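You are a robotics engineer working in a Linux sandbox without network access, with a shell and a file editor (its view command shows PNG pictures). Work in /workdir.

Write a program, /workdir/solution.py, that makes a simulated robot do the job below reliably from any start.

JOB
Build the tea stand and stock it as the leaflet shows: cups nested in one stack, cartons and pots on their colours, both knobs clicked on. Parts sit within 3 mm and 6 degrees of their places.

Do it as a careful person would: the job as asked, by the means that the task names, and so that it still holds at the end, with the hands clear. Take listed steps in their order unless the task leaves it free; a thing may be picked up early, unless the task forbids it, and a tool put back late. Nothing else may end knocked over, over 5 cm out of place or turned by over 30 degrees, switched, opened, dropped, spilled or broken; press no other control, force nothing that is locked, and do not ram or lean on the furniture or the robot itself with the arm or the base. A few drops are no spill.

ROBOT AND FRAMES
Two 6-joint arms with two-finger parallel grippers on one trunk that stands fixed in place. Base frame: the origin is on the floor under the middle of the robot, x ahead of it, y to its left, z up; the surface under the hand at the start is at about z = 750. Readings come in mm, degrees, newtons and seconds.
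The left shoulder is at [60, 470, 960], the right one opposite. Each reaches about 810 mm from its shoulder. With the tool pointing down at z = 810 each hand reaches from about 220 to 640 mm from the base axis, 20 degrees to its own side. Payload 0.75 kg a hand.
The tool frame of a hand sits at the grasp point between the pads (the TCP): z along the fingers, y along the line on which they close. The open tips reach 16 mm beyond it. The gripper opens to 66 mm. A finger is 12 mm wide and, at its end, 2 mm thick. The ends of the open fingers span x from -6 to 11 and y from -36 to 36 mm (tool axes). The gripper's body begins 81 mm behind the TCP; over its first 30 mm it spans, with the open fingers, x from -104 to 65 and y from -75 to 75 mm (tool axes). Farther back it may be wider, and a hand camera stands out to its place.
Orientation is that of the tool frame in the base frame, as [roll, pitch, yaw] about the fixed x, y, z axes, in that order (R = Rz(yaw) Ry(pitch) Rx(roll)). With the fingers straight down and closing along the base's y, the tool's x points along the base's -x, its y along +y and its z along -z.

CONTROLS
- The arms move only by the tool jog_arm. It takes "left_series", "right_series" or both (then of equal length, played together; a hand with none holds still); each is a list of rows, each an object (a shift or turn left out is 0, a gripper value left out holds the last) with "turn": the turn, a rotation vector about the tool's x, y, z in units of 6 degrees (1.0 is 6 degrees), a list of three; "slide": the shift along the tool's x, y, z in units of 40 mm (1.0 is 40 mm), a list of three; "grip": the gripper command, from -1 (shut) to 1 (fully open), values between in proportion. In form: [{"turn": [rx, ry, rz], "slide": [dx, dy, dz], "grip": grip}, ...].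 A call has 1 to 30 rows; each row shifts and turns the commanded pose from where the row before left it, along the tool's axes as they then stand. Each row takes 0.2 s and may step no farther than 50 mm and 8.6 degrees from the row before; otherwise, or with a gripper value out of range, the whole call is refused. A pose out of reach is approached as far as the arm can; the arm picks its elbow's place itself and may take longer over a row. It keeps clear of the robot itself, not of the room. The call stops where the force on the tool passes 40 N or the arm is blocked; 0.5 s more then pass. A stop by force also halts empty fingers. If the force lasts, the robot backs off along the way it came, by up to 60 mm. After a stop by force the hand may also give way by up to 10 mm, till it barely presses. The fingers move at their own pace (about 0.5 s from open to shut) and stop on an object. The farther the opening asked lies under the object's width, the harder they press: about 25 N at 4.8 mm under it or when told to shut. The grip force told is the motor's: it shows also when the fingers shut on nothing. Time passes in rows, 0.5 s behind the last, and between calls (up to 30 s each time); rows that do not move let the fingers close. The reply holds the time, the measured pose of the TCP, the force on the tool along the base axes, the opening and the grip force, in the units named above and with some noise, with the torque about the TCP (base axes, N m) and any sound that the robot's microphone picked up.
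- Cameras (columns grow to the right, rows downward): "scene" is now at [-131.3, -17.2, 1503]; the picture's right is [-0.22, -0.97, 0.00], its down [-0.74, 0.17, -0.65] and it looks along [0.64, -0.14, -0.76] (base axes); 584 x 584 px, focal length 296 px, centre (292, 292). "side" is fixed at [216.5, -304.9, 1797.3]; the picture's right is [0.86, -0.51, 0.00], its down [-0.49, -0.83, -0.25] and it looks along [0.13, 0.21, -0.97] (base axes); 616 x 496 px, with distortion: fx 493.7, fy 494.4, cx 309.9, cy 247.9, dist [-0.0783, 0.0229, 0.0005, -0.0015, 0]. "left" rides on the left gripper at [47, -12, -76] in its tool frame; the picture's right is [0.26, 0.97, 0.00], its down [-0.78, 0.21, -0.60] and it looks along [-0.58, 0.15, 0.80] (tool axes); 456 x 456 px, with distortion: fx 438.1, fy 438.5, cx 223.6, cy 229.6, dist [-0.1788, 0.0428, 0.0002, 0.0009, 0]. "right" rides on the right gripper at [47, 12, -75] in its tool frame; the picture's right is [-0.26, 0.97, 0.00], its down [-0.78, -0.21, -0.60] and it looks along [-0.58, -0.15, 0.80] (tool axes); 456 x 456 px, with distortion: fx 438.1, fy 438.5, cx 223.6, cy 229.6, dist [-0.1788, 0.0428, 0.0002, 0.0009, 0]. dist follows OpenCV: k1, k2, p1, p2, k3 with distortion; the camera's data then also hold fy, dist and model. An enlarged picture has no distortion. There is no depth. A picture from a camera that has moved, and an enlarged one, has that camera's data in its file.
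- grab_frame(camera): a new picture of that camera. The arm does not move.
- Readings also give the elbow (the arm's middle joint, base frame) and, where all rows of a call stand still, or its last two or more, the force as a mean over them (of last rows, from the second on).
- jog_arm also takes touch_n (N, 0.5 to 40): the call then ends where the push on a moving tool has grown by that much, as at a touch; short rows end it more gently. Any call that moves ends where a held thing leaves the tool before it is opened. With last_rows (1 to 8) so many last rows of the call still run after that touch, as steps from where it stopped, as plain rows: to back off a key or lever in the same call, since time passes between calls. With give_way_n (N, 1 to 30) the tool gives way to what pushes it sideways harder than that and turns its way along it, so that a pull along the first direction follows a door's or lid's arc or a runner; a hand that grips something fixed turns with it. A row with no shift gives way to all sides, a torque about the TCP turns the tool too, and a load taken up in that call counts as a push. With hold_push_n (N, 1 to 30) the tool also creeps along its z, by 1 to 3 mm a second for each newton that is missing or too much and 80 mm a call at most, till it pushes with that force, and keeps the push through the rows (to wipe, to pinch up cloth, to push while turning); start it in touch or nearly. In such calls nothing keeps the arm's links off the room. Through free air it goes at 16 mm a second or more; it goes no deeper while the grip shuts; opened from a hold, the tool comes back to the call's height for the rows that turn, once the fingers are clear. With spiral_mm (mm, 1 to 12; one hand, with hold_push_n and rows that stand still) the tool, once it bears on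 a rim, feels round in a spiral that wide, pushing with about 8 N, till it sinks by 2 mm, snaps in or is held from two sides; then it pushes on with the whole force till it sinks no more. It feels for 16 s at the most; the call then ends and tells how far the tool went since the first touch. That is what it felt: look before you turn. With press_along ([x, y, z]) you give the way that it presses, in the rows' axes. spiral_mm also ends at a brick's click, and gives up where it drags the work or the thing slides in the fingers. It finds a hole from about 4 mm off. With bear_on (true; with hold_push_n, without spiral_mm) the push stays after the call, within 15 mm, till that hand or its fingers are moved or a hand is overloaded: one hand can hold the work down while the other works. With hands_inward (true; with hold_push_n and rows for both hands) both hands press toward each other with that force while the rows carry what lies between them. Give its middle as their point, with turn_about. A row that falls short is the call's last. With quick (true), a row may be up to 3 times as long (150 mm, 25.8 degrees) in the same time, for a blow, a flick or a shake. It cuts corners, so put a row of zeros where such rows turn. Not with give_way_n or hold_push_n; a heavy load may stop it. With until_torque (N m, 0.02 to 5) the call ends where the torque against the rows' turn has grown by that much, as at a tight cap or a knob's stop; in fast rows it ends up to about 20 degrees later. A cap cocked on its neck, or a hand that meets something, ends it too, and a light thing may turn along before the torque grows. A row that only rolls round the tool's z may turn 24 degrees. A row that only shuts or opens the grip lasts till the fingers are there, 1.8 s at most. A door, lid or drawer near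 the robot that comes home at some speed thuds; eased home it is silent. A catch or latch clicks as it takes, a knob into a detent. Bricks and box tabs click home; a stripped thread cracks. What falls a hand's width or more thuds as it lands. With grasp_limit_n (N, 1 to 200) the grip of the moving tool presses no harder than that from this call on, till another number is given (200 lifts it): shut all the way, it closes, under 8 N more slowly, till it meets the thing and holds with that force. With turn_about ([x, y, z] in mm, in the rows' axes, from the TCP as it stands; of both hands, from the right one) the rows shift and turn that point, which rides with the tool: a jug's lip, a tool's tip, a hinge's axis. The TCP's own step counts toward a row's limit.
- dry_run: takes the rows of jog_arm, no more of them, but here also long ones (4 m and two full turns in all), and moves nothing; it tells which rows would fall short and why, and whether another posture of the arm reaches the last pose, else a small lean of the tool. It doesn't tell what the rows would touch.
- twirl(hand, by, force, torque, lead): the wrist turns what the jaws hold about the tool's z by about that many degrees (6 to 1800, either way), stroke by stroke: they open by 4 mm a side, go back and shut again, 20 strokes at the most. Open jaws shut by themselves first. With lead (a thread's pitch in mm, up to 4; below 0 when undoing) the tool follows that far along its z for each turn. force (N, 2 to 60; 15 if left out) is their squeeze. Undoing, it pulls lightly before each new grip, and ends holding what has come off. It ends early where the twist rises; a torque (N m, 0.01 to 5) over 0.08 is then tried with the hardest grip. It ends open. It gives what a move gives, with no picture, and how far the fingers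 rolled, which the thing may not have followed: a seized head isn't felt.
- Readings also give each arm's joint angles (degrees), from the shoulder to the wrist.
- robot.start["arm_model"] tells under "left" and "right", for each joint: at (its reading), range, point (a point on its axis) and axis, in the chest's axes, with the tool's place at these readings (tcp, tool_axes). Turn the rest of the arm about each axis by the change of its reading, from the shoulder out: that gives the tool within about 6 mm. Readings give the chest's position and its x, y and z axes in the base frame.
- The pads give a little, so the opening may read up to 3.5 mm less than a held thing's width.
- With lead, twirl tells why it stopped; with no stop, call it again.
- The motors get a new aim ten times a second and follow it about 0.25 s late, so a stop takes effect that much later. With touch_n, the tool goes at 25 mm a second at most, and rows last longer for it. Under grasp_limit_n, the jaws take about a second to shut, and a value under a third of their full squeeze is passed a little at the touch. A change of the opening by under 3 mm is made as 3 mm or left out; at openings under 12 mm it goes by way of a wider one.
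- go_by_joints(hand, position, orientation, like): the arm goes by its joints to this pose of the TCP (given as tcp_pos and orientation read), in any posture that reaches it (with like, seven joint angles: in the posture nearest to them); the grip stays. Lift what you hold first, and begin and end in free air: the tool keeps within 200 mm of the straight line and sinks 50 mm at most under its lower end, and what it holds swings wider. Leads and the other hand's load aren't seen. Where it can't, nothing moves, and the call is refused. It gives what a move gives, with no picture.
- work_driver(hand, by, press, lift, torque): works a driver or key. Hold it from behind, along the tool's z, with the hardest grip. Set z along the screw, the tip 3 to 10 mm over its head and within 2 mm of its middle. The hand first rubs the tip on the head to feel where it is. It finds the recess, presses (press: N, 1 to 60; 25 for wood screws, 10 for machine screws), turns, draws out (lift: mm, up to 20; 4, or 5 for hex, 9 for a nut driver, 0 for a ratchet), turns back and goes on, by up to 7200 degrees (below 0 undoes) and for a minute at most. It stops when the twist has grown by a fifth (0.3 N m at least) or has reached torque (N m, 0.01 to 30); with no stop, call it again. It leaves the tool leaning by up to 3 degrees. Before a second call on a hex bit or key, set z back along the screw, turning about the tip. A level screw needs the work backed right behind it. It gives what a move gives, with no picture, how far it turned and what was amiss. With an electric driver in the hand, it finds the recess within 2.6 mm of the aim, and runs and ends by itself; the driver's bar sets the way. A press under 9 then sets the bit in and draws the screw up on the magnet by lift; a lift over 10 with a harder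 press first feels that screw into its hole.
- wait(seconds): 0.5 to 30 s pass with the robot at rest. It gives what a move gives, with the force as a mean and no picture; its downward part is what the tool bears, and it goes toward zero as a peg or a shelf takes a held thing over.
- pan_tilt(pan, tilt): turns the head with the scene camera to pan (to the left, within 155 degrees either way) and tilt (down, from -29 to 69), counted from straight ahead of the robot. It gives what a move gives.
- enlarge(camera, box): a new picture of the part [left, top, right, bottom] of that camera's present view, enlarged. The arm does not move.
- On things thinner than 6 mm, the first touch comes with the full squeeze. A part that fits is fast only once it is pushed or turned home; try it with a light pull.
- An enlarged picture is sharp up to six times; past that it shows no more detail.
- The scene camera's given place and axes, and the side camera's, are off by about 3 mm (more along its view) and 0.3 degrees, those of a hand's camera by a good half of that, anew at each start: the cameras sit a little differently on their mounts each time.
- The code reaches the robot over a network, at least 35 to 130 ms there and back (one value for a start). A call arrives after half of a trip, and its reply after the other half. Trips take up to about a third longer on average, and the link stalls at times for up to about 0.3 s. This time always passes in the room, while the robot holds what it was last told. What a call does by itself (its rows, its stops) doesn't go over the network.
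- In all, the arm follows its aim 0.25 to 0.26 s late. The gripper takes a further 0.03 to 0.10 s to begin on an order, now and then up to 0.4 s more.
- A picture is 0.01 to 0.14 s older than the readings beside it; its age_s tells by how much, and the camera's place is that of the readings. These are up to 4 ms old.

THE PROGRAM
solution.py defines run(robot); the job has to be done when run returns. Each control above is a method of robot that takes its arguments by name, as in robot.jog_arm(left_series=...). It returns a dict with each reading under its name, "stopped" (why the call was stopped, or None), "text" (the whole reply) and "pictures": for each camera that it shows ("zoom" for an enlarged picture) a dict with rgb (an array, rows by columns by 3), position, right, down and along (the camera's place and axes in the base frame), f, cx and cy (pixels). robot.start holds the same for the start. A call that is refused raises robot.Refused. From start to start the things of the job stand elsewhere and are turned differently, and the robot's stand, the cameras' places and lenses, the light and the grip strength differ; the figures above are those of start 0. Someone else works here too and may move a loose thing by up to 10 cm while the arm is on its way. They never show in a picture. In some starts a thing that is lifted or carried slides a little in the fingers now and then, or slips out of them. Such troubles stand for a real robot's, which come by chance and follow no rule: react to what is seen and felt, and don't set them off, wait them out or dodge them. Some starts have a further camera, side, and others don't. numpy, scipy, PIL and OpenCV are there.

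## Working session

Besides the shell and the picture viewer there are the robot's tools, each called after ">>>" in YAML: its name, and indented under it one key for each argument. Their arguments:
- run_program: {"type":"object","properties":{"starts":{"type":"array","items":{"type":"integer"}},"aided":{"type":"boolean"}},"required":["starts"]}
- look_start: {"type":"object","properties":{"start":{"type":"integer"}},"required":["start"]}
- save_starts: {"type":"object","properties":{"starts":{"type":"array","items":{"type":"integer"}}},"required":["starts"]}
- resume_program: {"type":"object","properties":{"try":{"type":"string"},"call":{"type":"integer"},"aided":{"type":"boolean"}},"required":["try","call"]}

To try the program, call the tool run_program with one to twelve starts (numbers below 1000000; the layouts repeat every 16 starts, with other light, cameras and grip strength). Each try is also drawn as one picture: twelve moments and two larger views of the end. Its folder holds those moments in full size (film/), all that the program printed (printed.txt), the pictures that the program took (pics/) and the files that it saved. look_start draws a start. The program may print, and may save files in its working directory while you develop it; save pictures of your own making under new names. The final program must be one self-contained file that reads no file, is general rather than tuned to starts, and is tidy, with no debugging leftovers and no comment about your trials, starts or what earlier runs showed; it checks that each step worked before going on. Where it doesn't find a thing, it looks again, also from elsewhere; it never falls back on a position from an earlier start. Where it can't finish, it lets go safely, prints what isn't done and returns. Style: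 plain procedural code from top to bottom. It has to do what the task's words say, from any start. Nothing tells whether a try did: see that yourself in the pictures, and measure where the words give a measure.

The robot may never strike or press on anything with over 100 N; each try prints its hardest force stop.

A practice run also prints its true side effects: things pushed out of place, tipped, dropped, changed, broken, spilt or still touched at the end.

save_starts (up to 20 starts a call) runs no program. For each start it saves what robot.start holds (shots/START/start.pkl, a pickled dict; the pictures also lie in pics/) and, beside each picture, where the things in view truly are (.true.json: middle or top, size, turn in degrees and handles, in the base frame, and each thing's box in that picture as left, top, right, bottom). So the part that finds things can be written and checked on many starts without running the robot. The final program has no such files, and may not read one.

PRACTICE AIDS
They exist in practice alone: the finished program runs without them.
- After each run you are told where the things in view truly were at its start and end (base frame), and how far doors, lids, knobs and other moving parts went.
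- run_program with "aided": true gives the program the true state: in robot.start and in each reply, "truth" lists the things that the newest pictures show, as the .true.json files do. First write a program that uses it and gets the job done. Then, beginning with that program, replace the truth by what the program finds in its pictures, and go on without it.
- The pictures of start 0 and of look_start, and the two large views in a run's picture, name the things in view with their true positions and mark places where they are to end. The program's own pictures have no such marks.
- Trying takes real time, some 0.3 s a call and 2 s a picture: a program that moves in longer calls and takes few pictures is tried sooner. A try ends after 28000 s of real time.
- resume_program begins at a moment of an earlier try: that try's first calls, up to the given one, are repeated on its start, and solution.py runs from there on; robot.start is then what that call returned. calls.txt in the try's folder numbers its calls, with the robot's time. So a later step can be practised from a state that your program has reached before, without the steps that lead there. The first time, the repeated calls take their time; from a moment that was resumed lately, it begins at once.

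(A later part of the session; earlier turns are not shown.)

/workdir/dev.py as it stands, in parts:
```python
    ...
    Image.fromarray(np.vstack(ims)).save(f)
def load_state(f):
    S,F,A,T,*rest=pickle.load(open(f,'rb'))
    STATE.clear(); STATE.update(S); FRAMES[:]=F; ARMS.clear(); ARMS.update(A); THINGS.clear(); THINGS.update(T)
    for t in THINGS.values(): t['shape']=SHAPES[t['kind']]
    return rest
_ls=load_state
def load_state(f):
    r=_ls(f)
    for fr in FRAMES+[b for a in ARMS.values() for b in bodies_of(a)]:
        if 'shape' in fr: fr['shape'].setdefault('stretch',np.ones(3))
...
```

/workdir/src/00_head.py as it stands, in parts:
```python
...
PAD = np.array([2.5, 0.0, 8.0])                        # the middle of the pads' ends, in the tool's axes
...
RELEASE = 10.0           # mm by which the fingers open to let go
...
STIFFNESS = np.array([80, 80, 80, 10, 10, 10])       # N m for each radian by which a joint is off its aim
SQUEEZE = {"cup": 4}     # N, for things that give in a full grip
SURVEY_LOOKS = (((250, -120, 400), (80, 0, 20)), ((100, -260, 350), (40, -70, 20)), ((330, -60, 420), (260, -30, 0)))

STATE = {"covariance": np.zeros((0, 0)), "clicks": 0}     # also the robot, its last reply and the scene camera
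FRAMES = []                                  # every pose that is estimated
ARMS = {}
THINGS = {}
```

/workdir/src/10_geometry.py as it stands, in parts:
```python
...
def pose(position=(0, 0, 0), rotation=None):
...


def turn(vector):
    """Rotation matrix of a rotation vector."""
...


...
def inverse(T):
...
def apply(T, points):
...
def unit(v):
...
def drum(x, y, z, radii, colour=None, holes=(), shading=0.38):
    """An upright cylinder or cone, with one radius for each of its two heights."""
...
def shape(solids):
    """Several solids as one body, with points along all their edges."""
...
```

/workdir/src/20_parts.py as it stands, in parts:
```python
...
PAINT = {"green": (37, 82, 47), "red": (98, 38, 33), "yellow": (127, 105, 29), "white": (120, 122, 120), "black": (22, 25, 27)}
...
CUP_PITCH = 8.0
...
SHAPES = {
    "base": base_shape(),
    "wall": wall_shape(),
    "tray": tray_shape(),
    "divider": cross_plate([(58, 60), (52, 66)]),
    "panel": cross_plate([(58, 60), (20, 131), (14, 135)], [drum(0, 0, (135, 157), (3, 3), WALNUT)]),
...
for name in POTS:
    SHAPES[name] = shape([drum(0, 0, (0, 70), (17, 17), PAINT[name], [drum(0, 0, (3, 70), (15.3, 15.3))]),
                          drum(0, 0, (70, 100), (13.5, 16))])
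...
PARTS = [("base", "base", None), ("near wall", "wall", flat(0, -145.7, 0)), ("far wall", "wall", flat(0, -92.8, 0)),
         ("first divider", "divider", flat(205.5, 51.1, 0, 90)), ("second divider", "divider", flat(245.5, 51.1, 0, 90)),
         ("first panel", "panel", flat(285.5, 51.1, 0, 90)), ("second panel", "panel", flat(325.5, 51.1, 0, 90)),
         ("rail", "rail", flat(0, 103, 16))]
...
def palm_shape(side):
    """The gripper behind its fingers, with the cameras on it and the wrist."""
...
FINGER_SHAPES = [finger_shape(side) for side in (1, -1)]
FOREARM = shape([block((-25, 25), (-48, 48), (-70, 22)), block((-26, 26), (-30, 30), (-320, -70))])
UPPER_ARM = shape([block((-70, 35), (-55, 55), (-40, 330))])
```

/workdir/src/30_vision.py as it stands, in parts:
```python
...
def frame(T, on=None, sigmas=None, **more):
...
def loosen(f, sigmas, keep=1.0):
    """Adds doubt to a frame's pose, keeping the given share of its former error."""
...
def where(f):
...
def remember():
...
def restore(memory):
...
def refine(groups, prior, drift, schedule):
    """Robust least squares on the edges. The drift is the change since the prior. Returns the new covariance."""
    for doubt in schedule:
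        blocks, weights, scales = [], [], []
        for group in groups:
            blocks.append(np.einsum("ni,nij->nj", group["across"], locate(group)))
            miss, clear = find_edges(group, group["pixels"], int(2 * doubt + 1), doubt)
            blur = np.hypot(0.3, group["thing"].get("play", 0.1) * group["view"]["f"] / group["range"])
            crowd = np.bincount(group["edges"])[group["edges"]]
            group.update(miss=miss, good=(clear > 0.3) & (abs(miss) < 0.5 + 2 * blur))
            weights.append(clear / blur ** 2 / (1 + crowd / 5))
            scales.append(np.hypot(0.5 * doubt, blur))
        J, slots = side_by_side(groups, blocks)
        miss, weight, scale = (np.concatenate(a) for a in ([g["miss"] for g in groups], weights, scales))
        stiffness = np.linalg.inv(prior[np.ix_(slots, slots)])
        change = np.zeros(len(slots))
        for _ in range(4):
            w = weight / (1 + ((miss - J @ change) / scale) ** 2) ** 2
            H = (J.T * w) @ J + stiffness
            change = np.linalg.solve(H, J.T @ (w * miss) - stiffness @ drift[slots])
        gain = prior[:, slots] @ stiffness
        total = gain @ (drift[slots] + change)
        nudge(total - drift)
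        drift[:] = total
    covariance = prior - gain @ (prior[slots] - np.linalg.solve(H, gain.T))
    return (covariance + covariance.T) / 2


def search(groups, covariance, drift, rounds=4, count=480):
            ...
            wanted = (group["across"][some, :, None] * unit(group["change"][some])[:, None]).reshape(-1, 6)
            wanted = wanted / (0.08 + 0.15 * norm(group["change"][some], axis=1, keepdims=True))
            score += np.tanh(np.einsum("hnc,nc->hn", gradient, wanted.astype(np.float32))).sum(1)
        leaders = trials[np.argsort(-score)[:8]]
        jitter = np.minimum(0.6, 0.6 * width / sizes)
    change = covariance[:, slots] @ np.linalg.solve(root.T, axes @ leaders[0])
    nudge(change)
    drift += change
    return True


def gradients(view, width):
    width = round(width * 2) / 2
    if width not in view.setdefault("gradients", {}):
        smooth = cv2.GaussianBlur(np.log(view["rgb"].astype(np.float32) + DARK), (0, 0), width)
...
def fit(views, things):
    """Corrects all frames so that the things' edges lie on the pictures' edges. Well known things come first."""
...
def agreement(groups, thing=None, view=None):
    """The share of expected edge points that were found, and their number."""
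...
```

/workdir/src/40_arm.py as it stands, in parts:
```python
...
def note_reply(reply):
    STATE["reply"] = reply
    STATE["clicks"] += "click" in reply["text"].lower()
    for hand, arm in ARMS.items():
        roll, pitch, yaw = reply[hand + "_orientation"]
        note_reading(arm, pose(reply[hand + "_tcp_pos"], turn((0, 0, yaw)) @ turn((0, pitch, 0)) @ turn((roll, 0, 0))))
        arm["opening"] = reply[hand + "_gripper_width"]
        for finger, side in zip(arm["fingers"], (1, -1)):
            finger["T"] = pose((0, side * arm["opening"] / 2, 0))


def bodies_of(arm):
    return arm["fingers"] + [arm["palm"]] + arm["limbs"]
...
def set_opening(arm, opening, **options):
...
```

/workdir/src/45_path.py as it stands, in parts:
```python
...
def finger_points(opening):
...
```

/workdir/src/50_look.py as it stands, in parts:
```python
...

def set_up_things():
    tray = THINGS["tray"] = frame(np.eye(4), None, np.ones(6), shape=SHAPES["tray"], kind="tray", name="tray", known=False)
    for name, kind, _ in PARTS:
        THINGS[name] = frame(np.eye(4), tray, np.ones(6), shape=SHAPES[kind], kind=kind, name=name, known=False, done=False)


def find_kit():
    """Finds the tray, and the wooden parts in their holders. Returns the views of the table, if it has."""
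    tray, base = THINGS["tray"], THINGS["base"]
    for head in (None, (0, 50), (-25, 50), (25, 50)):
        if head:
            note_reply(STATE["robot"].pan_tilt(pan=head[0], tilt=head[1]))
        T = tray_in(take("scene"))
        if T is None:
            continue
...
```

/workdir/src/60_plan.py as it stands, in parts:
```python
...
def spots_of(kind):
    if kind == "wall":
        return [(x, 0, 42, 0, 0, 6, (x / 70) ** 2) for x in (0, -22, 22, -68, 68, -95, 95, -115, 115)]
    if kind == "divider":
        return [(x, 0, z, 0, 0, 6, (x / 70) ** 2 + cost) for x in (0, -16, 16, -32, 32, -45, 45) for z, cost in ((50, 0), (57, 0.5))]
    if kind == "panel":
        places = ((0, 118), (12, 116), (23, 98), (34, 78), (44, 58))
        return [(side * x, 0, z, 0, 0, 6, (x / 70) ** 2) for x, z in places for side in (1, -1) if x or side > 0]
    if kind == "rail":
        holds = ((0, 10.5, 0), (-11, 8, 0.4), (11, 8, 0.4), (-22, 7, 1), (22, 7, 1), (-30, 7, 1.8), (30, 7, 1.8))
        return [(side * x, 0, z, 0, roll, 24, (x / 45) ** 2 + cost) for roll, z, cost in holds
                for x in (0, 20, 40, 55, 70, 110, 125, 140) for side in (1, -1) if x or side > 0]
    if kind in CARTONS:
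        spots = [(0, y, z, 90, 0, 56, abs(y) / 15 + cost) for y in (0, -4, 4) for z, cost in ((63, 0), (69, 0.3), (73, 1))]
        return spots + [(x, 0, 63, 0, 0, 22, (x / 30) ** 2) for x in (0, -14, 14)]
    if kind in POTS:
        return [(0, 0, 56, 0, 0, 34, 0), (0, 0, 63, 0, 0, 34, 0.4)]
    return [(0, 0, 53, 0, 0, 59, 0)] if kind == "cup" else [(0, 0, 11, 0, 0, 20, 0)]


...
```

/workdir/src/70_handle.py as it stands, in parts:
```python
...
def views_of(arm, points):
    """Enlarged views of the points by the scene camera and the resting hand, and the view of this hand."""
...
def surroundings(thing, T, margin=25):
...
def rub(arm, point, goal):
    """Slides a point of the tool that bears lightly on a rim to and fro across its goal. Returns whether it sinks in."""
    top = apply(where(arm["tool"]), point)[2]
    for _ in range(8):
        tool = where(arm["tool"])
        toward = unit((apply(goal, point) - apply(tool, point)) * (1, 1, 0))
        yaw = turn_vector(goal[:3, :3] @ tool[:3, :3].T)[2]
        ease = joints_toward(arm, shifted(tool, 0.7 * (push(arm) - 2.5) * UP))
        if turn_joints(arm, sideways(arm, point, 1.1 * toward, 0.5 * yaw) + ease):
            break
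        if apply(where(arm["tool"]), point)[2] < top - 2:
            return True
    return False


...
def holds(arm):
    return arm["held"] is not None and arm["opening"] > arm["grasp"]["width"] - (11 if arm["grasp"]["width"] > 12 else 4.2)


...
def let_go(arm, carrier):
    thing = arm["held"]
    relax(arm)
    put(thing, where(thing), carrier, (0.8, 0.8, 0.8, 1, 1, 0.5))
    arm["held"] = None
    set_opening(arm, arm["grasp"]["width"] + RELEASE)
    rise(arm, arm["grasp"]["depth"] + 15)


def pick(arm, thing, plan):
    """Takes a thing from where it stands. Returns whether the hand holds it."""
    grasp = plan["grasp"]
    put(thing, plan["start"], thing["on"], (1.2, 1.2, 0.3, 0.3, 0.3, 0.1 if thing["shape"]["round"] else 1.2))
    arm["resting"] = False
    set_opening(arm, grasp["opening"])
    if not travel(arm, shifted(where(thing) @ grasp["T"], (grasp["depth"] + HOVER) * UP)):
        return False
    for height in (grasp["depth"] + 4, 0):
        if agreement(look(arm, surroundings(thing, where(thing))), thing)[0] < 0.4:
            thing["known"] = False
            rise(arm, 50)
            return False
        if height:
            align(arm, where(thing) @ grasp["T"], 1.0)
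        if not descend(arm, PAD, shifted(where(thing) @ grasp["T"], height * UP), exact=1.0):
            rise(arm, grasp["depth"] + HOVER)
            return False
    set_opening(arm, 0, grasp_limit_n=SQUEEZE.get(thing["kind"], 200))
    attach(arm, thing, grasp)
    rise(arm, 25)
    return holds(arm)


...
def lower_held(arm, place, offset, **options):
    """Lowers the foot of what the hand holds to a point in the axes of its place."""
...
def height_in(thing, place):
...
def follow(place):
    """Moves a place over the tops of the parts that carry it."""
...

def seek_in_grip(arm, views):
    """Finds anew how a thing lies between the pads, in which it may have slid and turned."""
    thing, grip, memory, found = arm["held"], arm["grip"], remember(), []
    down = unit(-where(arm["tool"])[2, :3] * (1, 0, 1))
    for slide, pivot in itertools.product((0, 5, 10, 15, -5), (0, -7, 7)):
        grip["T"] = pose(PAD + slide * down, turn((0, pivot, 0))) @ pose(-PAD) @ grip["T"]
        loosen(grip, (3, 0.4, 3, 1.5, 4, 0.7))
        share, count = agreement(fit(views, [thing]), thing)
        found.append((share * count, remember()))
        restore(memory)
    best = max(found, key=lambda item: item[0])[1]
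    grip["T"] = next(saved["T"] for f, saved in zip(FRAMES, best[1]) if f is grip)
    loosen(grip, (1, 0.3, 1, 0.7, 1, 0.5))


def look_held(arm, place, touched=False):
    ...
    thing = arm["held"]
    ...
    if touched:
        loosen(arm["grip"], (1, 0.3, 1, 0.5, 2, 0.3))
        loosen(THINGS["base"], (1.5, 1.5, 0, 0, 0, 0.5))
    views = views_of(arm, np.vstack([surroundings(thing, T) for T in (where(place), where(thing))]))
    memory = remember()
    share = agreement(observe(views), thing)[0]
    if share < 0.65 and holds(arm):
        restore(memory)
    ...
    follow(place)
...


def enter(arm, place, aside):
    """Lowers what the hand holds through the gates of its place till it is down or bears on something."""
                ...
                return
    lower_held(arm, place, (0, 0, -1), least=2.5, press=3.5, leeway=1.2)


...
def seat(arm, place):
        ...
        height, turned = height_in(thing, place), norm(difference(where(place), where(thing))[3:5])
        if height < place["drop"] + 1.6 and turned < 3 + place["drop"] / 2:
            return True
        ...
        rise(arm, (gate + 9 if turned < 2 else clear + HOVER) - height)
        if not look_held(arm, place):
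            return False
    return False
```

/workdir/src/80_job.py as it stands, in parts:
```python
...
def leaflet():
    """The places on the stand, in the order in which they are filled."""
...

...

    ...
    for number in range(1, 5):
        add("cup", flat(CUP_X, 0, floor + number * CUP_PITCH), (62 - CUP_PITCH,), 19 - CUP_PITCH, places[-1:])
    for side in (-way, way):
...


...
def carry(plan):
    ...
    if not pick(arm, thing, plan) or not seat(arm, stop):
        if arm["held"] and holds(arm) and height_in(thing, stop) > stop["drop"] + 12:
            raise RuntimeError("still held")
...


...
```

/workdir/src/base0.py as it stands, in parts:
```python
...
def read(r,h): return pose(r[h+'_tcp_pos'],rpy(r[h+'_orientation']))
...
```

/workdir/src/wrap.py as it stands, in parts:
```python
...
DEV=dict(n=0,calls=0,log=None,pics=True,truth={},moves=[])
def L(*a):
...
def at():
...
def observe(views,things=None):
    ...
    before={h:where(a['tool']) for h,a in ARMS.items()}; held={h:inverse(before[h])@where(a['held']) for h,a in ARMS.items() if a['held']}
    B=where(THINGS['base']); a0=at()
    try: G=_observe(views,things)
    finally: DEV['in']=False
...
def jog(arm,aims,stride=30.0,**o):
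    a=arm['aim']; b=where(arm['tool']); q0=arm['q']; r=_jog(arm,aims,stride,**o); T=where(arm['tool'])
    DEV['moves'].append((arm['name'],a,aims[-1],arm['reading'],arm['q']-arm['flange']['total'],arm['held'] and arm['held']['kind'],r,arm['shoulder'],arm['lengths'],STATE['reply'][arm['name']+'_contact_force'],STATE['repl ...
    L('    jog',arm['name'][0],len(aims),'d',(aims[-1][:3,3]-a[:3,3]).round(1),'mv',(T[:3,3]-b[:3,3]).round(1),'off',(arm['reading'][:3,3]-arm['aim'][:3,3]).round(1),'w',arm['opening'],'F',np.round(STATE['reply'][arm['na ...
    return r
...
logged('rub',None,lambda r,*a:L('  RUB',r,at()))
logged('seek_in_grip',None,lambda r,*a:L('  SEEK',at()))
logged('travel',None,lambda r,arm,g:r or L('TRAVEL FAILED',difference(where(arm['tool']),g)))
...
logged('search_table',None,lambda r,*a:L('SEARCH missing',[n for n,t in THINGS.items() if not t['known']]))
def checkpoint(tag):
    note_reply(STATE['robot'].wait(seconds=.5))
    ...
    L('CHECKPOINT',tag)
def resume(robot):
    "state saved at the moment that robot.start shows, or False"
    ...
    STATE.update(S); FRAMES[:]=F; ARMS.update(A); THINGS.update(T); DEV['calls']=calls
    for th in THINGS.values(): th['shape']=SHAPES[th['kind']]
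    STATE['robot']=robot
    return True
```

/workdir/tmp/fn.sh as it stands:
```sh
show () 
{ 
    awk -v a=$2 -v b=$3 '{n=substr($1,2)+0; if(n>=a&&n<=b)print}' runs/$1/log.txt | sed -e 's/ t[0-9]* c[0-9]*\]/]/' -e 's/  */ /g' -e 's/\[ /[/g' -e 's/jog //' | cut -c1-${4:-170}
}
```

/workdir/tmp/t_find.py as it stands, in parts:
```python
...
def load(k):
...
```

View /workdir/tmp/a.png

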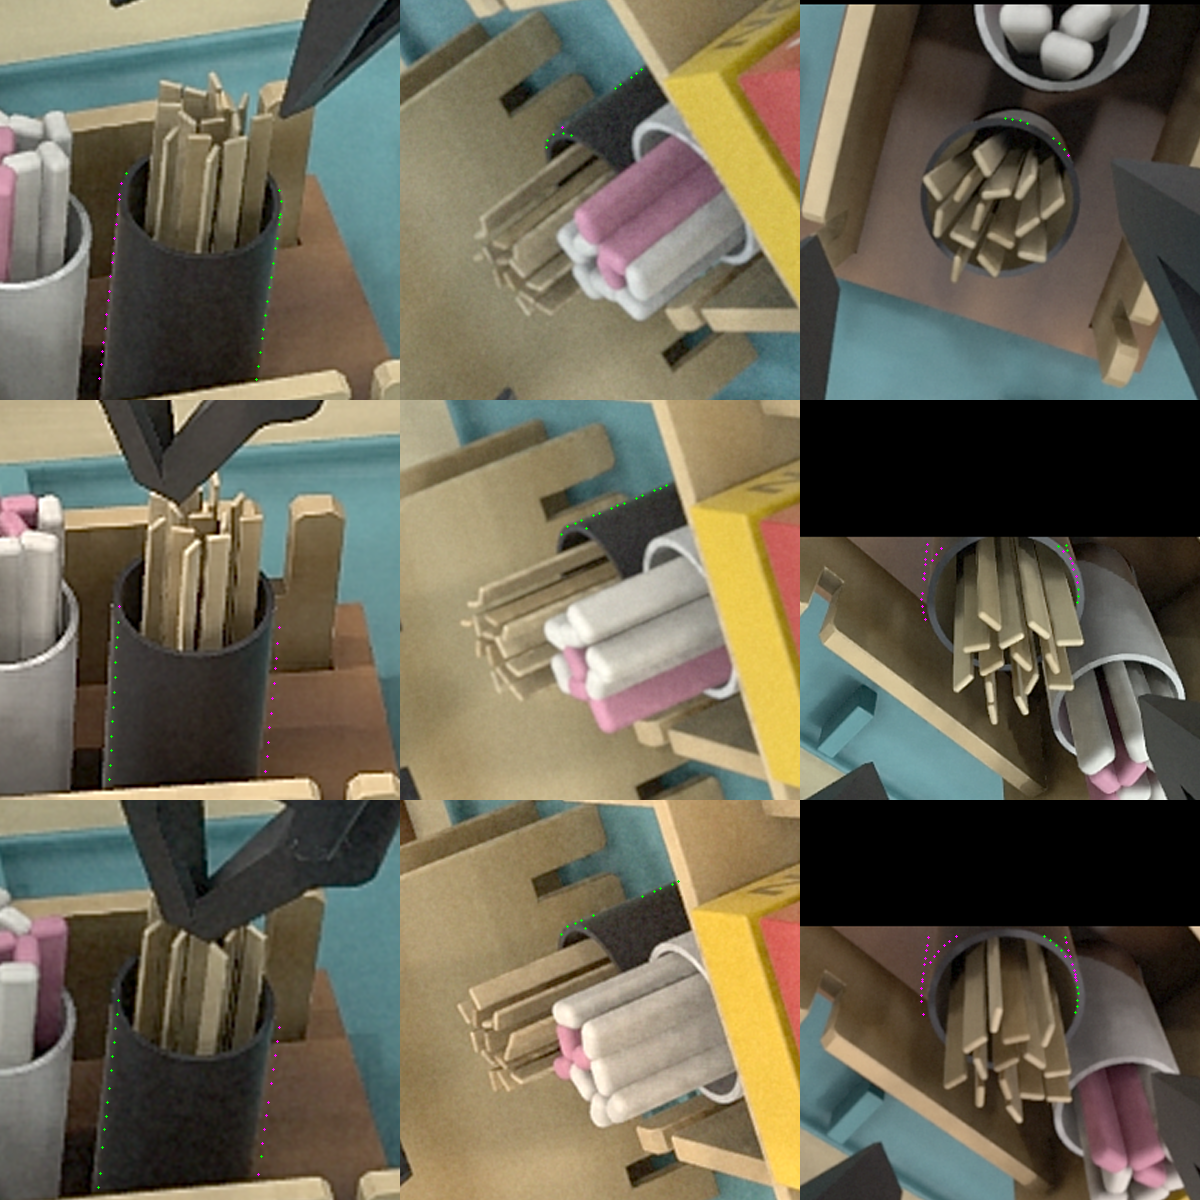

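```bash
cd /workdir; cat > tmp/ed.py <<'E'
def sub(f,a,b):
    f='/workdir/src/'+f; s=open(f).read(); assert s.count(a)==1,(f,a,s.count(a)); open(f,'w').write(s.replace(a,b))
def between(f,a,b,new):
    "replace from the start of a up to (not including) b"
    f='/workdir/src/'+f; s=open(f).read(); i=s.index(a); j=s.index(b,i+1) if b else len(s); open(f,'w').write(s[:i]+new+s[j:])
E
python - <<'E'
exec(open('tmp/ed.py').read())
sub('00_head.py','SQUEEZE = {"cup": 4}     # N, for things that give in a full grip\n','SQUEEZE = {"cup": 3}     # N, for things that give in a full grip\nCUP_WIDTH = 57.6         # mm of opening below which a cup turns oval\nEDGE_PLAY = {"black": 0.5, "white": 0.2, "cup": 0.25, "knob": 0.2, "green": 0.2, "red": 0.2, "yellow": 0.2}     # mm; else 0.1\n')
sub('20_parts.py','''    SHAPES[name] = shape([drum(0, 0, (0, 70), (17, 17), PAINT[name],''','''    radius = 16.6 if name == "black" else 17       # the black one mirrors its surroundings along its outline
    SHAPES[name] = shape([drum(0, 0, (0, 70), (radius, radius), PAINT[name],''')
sub('30_vision.py','group["thing"].get("play", 0.1)','group["thing"]["play"]')
between('50_look.py','def set_up_things','def find_kit','''def set_up_things():
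    for name, kind, _ in [("tray", "tray", None)] + PARTS:
        THINGS[name] = frame(np.eye(4), THINGS.get("tray"), np.ones(6), shape=dict(SHAPES[kind], stretch=np.ones(3)),
                             kind=kind, name=name, play=EDGE_PLAY.get(kind, 0.1), known=False, done=False)


''')
sub('40_arm.py','''            finger["T"] = pose((0, side * arm["opening"] / 2, 0))
''','''            finger["T"] = pose((0, side * arm["opening"] / 2, 0))
        if arm["held"] and arm["held"]["kind"] == "cup":
            arm["held"]["shape"]["stretch"][1] = np.clip(arm["opening"] / CUP_WIDTH, 0.7, 1)
''')
sub('70_handle.py','''    arm["held"] = None
    set_opening(arm, arm["grasp"]["width"] + RELEASE)''','''    arm["held"], thing["shape"]["stretch"][1] = None, 1
    set_opening(arm, arm["grasp"]["width"] + RELEASE)''')
sub('70_handle.py','''    rise(arm, 25)
    return holds(arm)
''','''    rise(arm, 40)
    if thing["kind"] == "cup":
        loosen(arm["grip"], (3, 0.5, 2, 1, 3, 0))
    return look_held(arm)
''')
between('70_handle.py','def seek_in_grip','def enter','''def seek_in_grip(arm, views, count):
    """Finds anew how a thing lies between the pads, in which it may have slid and turned.

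    Returns whether that shows far more of its edges than the given count."""
    thing, grip, memory, found = arm["held"], arm["grip"], remember(), []
    down = unit(-where(arm["tool"])[2, :3] * (1, 0, 1))
    for slide, pivot in itertools.product((0, 5, 10, 15, -5), (0, -7, 7)):
        grip["T"] = pose(PAD + slide * down, turn((0, pivot, 0))) @ pose(-PAD) @ grip["T"]
        loosen(grip, (3, 0.4, 3, 1.5, 4, 0.7))
        found.append((agreement(fit(views, [thing]), thing)[1], grip["T"]))
        restore(memory)
    most, T = max(found, key=lambda item: item[0])
    if most > 1.4 * count + 10:
        grip["T"] = T
        loosen(grip, (1, 0.3, 1, 0.7, 1, 0.5))
    return grip["T"] is T


def look_held(arm, place=None, touched=False):
    """Looks at what the hand holds and at its place. Returns whether it is still seen in the hand."""
    thing = arm["held"]
    loosen(arm["grip"], (0.3, 0.1, 0.3, 0.2, 0.4, 0.2))
    if touched:
        loosen(arm["grip"], (0.7, 0.3, 0.7, 0.5, 1.5, 0.3))
        loosen(THINGS["base"], (1.5, 1.5, 0, 0, 0, 0.5))
    views = views_of(arm, np.vstack([surroundings(thing, where(f)) for f in (place or thing, thing)]))
    before = remember()
    share, count = agreement(observe(views), thing)
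    if share < 0.6 and holds(arm):
        after = remember()
        restore(before)
        if seek_in_grip(arm, views, count):
            share = agreement(observe(views), thing)[0]
        else:
            restore(after)
    if place:
        follow(place)
    return holds(arm) and share > 0.3


''')
sub('70_handle.py','''    top = apply(where(arm["tool"]), point)[2]
    for _ in range(8):''','''    top, aim = apply(where(arm["tool"]), point)[2], arm["aim"]
    for _ in range(6):''')
sub('70_handle.py','''            return True
    return False


def rise''','''            return True
    jog(arm, [aim])
    return False


def rise''')
sub('70_handle.py','''    lower_held(arm, place, (0, 0, -1), least=2.5, press=3.5, leeway=1.2)
''','''    lower_held(arm, place, (0, 0, release_height(arm, place) - 1), least=2.5, press=3.5, leeway=1.2)
''')
sub('70_handle.py','''def enter(arm''','''def release_height(arm, place):
    """How far above its place a thing is let go: a cup where the fingers are still over the rim of the one below."""
    if place["kind"] != "cup" or not place["below"]:
        return 0.0
    tips = apply(inverse(where(arm["held"])) @ where(arm["tool"]), finger_points(arm["opening"]))
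    return max(arm["held"]["shape"]["height"] - CUP_PITCH + 3.5 - tips[:, 2].min(), 0)


def enter(arm''')
sub('70_handle.py','if height < place["drop"] + 1.6 and turned < 3 + place["drop"] / 2:','drop = place["drop"] + release_height(arm, place)\n        if height < drop + 1.6 and turned < 3 + drop / 2:')
sub('70_handle.py','''        if not look_held(arm, place):
            return False
    return False
''','''        loosen(THINGS["base"], (1.5, 1.5, 0, 0, 0, 0.5))
        if not look_held(arm, place):
            return False
    return False
''')
sub('80_job.py','(62 - CUP_PITCH,), 19 - CUP_PITCH, places[-1:])','(), below=places[-1:])')
sub('80_job.py','height_in(thing, stop) > stop["drop"] + 12','height_in(thing, stop) > stop["drop"] + 20')
sub('60_plan.py','return [(0, 0, 53, 0, 0, 59, 0)] if kind == "cup"','return [(0, 0, 54, 0, 0, 58, 0)] if kind == "cup"')
sub('70_handle.py','(11 if arm["grasp"]["width"] > 12 else 4.2)','(14 if arm["grasp"]["width"] > 12 else 4.2)')
# dev
sub('wrap.py',"    for th in THINGS.values(): th['shape']=SHAPES[th['kind']]\n","""    for th in THINGS.values(): th['shape']=dict(SHAPES[th['kind']],stretch=th['shape'].get('stretch',np.ones(3))); th['play']=EDGE_PLAY.get(th['kind'],.1)
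    for a in ARMS.values():
        for b,s in zip(bodies_of(a),FINGER_SHAPES+[palm_shape(a['side']),UPPER_ARM,FOREARM]): b['shape']=s
    old=STATE['places']; new=leaflet()
    for o,n in zip(old,new): o.update({k:v for k,v in n.items() if k not in('thing','below')})
""")
sub('wrap.py',"    B=where(THINGS['base']); a0=at()\n","    B=where(THINGS['base']); a0=at(); snapshot('s%03d.pkl'%(DEV['n']+1),[v['camera'] for v in views])\n")
between('wrap.py','def checkpoint','def resume','''def snapshot(name,*more):
    "light copy of the state, without shapes"
    S={k:v for k,v in STATE.items() if k not in('robot','wide','reply')}; S['covariance']=S['covariance'].astype(np.float32) if more else S['covariance']
    if not more: S.update(wide=STATE['wide'],reply=STATE['reply'])
    bodies=list(THINGS.values())+[b for a in ARMS.values() for b in bodies_of(a)]; shapes=[b['shape'] for b in bodies]
    for b in bodies: b['shape']={'stretch':b['shape']['stretch']}
    try: pickle.dump((S,FRAMES,ARMS,THINGS,DEV['calls'])+more,open(name,'wb'))
    finally:
        for b,s in zip(bodies,shapes): b['shape']=s
def checkpoint(tag):
    note_reply(STATE['robot'].wait(seconds=.5))
    snapshot('cp_%s.pkl'%tag)
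    L('CHECKPOINT',tag)
''')
sub('wrap.py',"""    DEV['moves'].append((arm['name'],a,aims[-1],arm['reading'],arm['q']-arm['flange']['total'],arm['held'] and arm['held']['kind'],r,arm['shoulder'],arm['lengths'],STATE['reply'][arm['name']+'_contact_force'],STATE['reply'][arm['name']+'_ft_torque']))
""","")
sub('wrap.py',"L('  SEEK',at())","L('  SEEK',r,at())")
s=open('dev.py').read(); i=s.index('def load_state'); open('dev.py','w').write(s[:i]+'''def load_state(f):
    S,F,A,T,*rest=pickle.load(open(f,'rb'))
    STATE.clear(); STATE.update(S); FRAMES[:]=F; ARMS.clear(); ARMS.update(A); THINGS.clear(); THINGS.update(T)
    STATE['covariance']=STATE['covariance'].astype(float)+1e-6*np.eye(len(STATE['covariance']))
    for th in THINGS.values(): th['shape']=dict(SHAPES[th['kind']],stretch=th['shape'].get('stretch',np.ones(3))); th['play']=EDGE_PLAY.get(th['kind'],.1)
    for a in ARMS.values():
        for b,s in zip(bodies_of(a),FINGER_SHAPES+[palm_shape(a['side']),UPPER_ARM,FOREARM]): b['shape']=s
    return rest
''')
E
export OMP_NUM_THREADS=1; python tmp/t_pot.py; ./build.sh e8 032_start0 09
```

```text
032_start0 (np.float64(0.813953488372093), 35) [(np.float64(0.9629629629629629), 26), (np.float64(1.0), 7), (np.float64(0.2222222222222222), 2)] [ 0.4  0.4  0.3 -0.2  0.1]
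032_start13 (np.float64(0.8), 52) [(np.float64(1.0), 23), (np.float64(1.0), 13), (np.float64(0.5517241379310345), 16)] [-0.1 -0.8 -0.1  0.   0.4]
032_start14 (np.float64(0.9333333333333333), 28) [(np.float64(0.9090909090909091), 20), (np.float64(1.0), 8), (np.float64(0.0), 0)] [-0.6 -0.1  0.1  0.1 -0.6]
[736 t713 c139] CHECKPOINT 09
```

>>> resume_program:
  try: "032_start0"
  call: 736

```text
start 0: the program ran to its end; ended at 1085 s after 285 calls; force stops 0; side effects: none; picture: runs/034_start0/film.png
truly, at the start (base frame, mm): stand base middle [467.0, -141.0, 768.0], turned -91.0 degrees; long wall middle [374.0, -139.0, 783.0], turned -91.0 degrees; long wall middle [321.0, -139.0, 783.0], turned -91.0 degrees; short divider middle [515.0, -347.0, 788.0], turned -91.0 degrees; short divider middle [514.0, -387.0, 788.0], turned -91.0 degrees; tall end panel middle [514.0, -427.0, 833.0], turned -91.0 degrees; tall end panel middle [513.0, -467.0, 833.0], turned -91.0 degrees; top rail middle [570.0, -142.0, 776.0], turned -91.0 degrees; small tea cup middle [321.0, 199.0, 786.0], turned -145.0 degrees; small tea cup middle [441.0, 175.0, 786.0], turned -91.0 degrees; small tea cup middle [548.0, 196.0, 786.0], turned 22.0 degrees; small tea cup middle [355.0, 57.0, 786.0], turned 1.0 degrees; small tea cup middle [429.0, 82.0, 786.0], turned -91.0 degrees; tea carton middle [392.0, -405.0, 794.0], turned -91.0 degrees; tea carton middle [391.0, -465.0, 794.0], turned -91.0 degrees; tea carton middle [410.0, -345.0, 794.0], turned 149.0 degrees
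truly, at the end (base frame, mm): stand base middle [465.0, -139.0, 768.0], turned -90.0 degrees; long wall middle [423.0, -140.0, 801.0], turned -90.0 degrees; long wall middle [507.0, -139.0, 801.0], turned -90.0 degrees; short divider middle [465.0, -94.0, 814.0], turned 90.0 degrees; short divider middle [466.0, -184.0, 814.0], turned -90.0 degrees; tall end panel middle [514.0, -426.0, 833.0], turned -91.0 degrees; tall end panel middle [513.0, -466.0, 833.0], turned -91.0 degrees; top rail middle [417.0, -634.0, 755.0], turned 149.0 degrees; small tea cup middle [319.0, 200.0, 785.0], turned -178.0 degrees; small tea cup middle [410.0, 485.0, 778.0], turned -133.0 degrees; small tea cup middle [82.0, 457.0, 26.0], turned 139.0 degrees; small tea cup middle [420.0, 475.0, 776.0], turned 42.0 degrees; small tea cup middle [312.0, 137.0, 785.0], turned -89.0 degrees; tea carton middle [465.0, -112.0, 812.0], turned 90.0 degrees; tea carton middle [466.0, -139.0, 812.0], turned -90.0 degrees; tea carton middle [465.0, -166.0, 812.0], turned -90.0 degrees
10 cup False
11 cup False
```

```bash
cd /workdir; . tmp/fn.sh; show 034_start0 736 1030 200 | grep -vE "^\[[0-9]+\] [rl] [0-9]+ d" | head -70
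```

```text
[736] PLAN cup cup 3 left cost 1.3 at [0. 0. 54.] w58 along [0.5 -0.01 -0.87]
[741] look 1 r0.92 corr 0.2 
[747] look 2 s0.96 r0.91 l0.99 corr 0.6 
[756] look 3 s0.95 r0.91 l0.99 corr 0.4 
[768] look 4 s0.96 r0.83 l1.00 corr 0.3 slip [0.6 0.2 0.6 -0.1 -1. -0.2] 0.96[26, 70, 125] at 
[768] PICK cup 3 True 52.6
[774] look 5 s0.91 r0.92 l0.92 corr 0.8 slip [0.5 0.1 0.3 -0. -0.6 0. ] 0.90[17, 37, 115] at [3.48 0.7 44.6 -0.39 -0.65 0.1 ] 
[780] lower 17.0 True [0.02 -1.11 16.81 -0.2 -0.36 -0.06]
[783] look 6 s0.90 r0.91 l0.82 corr 0.5 slip [-0.1 0. 0.2 -0. -0.2 0.1] 0.75[1, 30, 92] at [-0.36 -1.03 16.48 -0.27 -0.46 0.06] 
[791] lower 10.5 True [-0.29 0.75 7.29 0.36 -0.78 -0.09]
[792] lower 5.5 True [-2.19 -0.78 6.09 0.01 -0.28 0.11]
[797] lower -1.0 True [0.48 -0.31 -1.08 0.28 -0.69 -0.33]
[797] ENTER (0, 0) [0.48 -0.31 -1.08 0.28 -0.69 -0.33]
[801] look 7 s0.91 r0.91 l0.84 corr 0.7 slip [-0.5 -0.4 0.8 -0.2 0.5 -0.1] 0.90[1, 4, 108] at [0.44 -0.55 -0.04 0.07 -0.21 -0.43] 
[801] SEAT True
[801] release [0.44 -0.55 -0.04 0.07 -0.21 -0.43]
[807] look 8 s0.91 r0.90 l0.92 corr 0.4 
[807] CARRY True
[807] SITS cup 3 True [-0.13 -0.6 0.06 -0.8 0.03 -0. ]
[807] FILL 9 cup True
[808] CHECKPOINT 10
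[808] PLAN cup cup 1 right cost 1.9 at [0. 0. 54.] w58 along [0.13 0.22 -0.97]
[813] look 9 l0.92 corr 0.3 
[819] look 10 s0.94 l0.95 r0.98 corr 1.1 
[827] look 11 s0.92 l0.93 r0.95 corr 0.4 POOR [('far wall', (0.29), 24)]
[838] look 12 s0.92 l0.81 r0.93 corr 0.1 SLIDE [3.9 0.8 0.3 1.1 -3.3 0.5] 0.86[45, 79, 123] at 
[838] PICK cup 1 True 51.2
[844] look 13 s0.90 l0.81 r0.92 corr 0.6 slip [-0. 0.1 0.3 0.1 -0.1 0.1] 0.82[32, 39, 88] at [-1.95 0.66 74.86 0.23 0.85 0.36] 
[849] lower 57.3 True [0.4 0.46 57.79 0.35 0.05 -0.05]
[854] lower 14.0 True [0.8 0.09 14.14 0.24 -0.16 0.09]
[854] ENTER (0, 0) [0.8 0.09 14.14 0.24 -0.16 0.09]
[857] look 14 s0.89 l0.81 r0.85 corr 0.3 slip [-1.5 -0. -0.2 -0. 1.2 0.1] 0.88[15, 23, 89] at [-0.82 0.29 13.78 0.18 1.04 0.22] 
[857] SEAT True
[857] release [-0.72 0.23 13.78 0.18 1.04 0.22]
[863] look 15 s0.90 l0.85 r0.92 corr 0.5 
[863] CARRY True
[863] SITS cup 1 False [-0.79 -0.04 6.85 -0.04 0.75 -0. ]
[863] FILL 10 cup False
[864] CHECKPOINT 11
[864] PLAN cup cup 2 right cost 2.1 at [0. 0. 54.] w58 along [0.25 0.42 -0.87]
[870] look 16 s0.75 l0.65 r0.65 corr 0.8 POOR [('cup 2', (0.05), 236)]
[872] PICK cup 2 False 66.0
[872] CARRY False
[872] PLAN cup cup 4 left cost 2.2 at [0. 0. 54.] w58 along [0.5 -0.01 -0.87]
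[877] look 17 r0.91 corr 0.2 
[882] look 18 s0.94 r0.92 l1.00 corr 0.3 
[891] look 19 s0.95 r0.93 l0.92 corr 0.2 
[904] look 20 s0.98 r0.84 l0.98 corr 0.1 slip [2.2 0.1 -0.1 -0. -1.8 -0.1] 0.92[18, 73, 120] at 
[904] PICK cup 4 True 51.0
[910] look 21 s0.89 r0.94 l0.95 corr 0.6 slip [-0.1 -0.2 0.2 -0.2 -0.1 -0.1] 0.95[23, 54, 104] at [0.17 3.51 96.01 -0.52 -0.38 0.58] 
[915] lower 64.4 True [-0.5 0.17 62.91 0.44 0.29 -0.15]
[921] lower 14.8 False [1.87 -3.16 19.68 0.18 -0.73 0.19]
[921] ENTER (0, 0) [1.87 -3.16 19.68 0.18 -0.73 0.19]
[925] look 22 s0.84 r0.86 l0.72 corr 0.5 slip [0.3 0. -0.6 0.2 -0.2 -0.1] 0.83[3, 24, 59] at [-0.5 -3.95 19.02 0.07 -0.22 0.02] POOR [('cup 1', (0.21), 96), ('cup 3', (0.24), 91)]
[929] look 23 s0.90 r0.93 l0.69 corr 0.4 slip [0.2 0. 0.2 0.1 -0.3 -0.1] 0.87[2, 27, 63] at [-0.26 -1.92 25.56 0.59 -0.17 -0.6 ] 
[935] lower 14.2 False [3.26 -1.06 16.55 1.13 -1.07 -0.59]
[935] ENTER (0, 0) [3.26 -1.06 16.55 1.13 -1.07 -0.59]
[939] look 24 s0.85 r0.87 l0.74 corr 0.4 slip [1.3 -0.1 -0. 0. -1.2 -0.3] 0.85[3, 23, 59] at [0.45 -1.46 16.04 1.16 -1.38 -0.93] POOR [('cup 1', (0.25), 88), ('cup 3', (0.3), 94)]
[939] SEAT True
[939] release [0.45 -1.46 16.04 1.16 -1.38 -0.93]
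[945] look 25 s0.84 r0.84 l0.45 corr 0.5 POOR [('cup 1', (0.09), 56), ('cup 3', (0.33), 49), ('cup 4', (0.22), 127)]
[945] CARRY False
[945] PLAN cup cup 5 left cost 2.5 at [0. 0. 54.] w58 along [0.01 0.79 -0.61]
[952] look 26 s0.00 r0.00 l0.00 corr 0.0 
[954] PICK cup 5 False 52.3
[954] CARRY False
[954] PLAN cup cup 4 right cost 3.7 at [0. 0. 54.] w58 along [0.01 0.27 -0.96]
[958] look 27 l0.00 corr 0.0 
[963] look 28 s0.43 l0.00 r0.00 corr 0.0 POOR [('base', (0.21), 124), ('near wall', (0.25), 57), ('far wall', (0.23), 153), ('cup 1', (0.05), 21), ('cup 3', (0.1), 31), ('cup 4', (0.2), 30)]
[965] PICK cup 4 False 66.0
```

```bash
cd /workdir; python -c "
import cv2,numpy as np,re
ims=[cv2.imread('runs/034_start0/v%03d.jpg'%k) for k in (15,16,25)]
cv2.imwrite('tmp/a.png',np.vstack(ims))";  . tmp/fn.sh; show 034_start0 857 872 200 | grep -E "^\[[0-9]+\] [rl] [0-9]+ d"; show 034_start0 939 955 200 | grep -E "^\[[0-9]+\] [rl] [0-9]+ d"
```

```text
[859] r 1 d [2.3 1.9 42.5] mv [-0.8 -0.8 22.6] off [-2.6 -3.1 -17.8] w 66.0 F [5 4 -3] 
[860] r 1 d [-0.1 -0.4 9. ] mv [0.2 -0.4 7.8] off [-2.2 -2.9 -18.9] w 66.0 F [0 0 -5] 
[866] r 1 d [-2.1 -2. -13.3] mv [-0.9 -1.3 -0. ] off [-0.9 -1.3 -3. ] w 66.0 F [-3 -2 0] 
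[867] r 9 d [-37.6 131.9 -29.2] mv [-36.7 134.7 -20.1] off [-0.1 1.6 3.7] w 66.0 F [1 2 4] 
[871] r 1 d [1.8 2. 64.2] mv [-2.4 -0.4 37.3] off [-4.3 -0.5 -23.1] w 66.0 F [1 1 -4] 
[872] r 1 d [-0.2 -0.9 12.6] mv [0.2 -0.1 13.2] off [-3.9 0.4 -22.5] w 66.0 F [0 1 -6] 
[941] l 1 d [2. -2.5 46.1] mv [0.2 3.8 25.4] off [-2.2 2.3 -17. ] w 51.6 F [0 -1 -5] 
[942] l 1 d [-0.2 -0.1 6.4] mv [-0.2 0.1 3.6] off [-2.3 2.5 -19.8] w 51.6 F [0 -2 -5] 
[947] l 1 d [-1.5 2.3 15.5] mv [-1.7 1.3 20.3] off [-1.5 1.3 -12.7] w 52.1 F [-5 4 -4] 
[948] l 14 d [-142.6 237. -12.1] mv [-140.9 236.2 -5.8] off [0.9 0.3 -5.6] w 52.3 F [6 -10 -4] 
[949] l 2 d [0.3 -0.3 -59.9] mv [2.3 -3.1 -50.2] off [2.8 -2.7 4.2] w 52.3 F [1 -2 2] 
[953] l 1 d [0.9 -1.9 57.1] mv [-3. 2.6 44.1] off [-1. 2. -8.8] w 52.3 F [-1 0 -6] 
[954] l 1 d [-0.1 0.2 5.9] mv [0.2 0.1 6. ] off [-0.7 2. -8.6] w 52.3 F [0 0 -5] 
```

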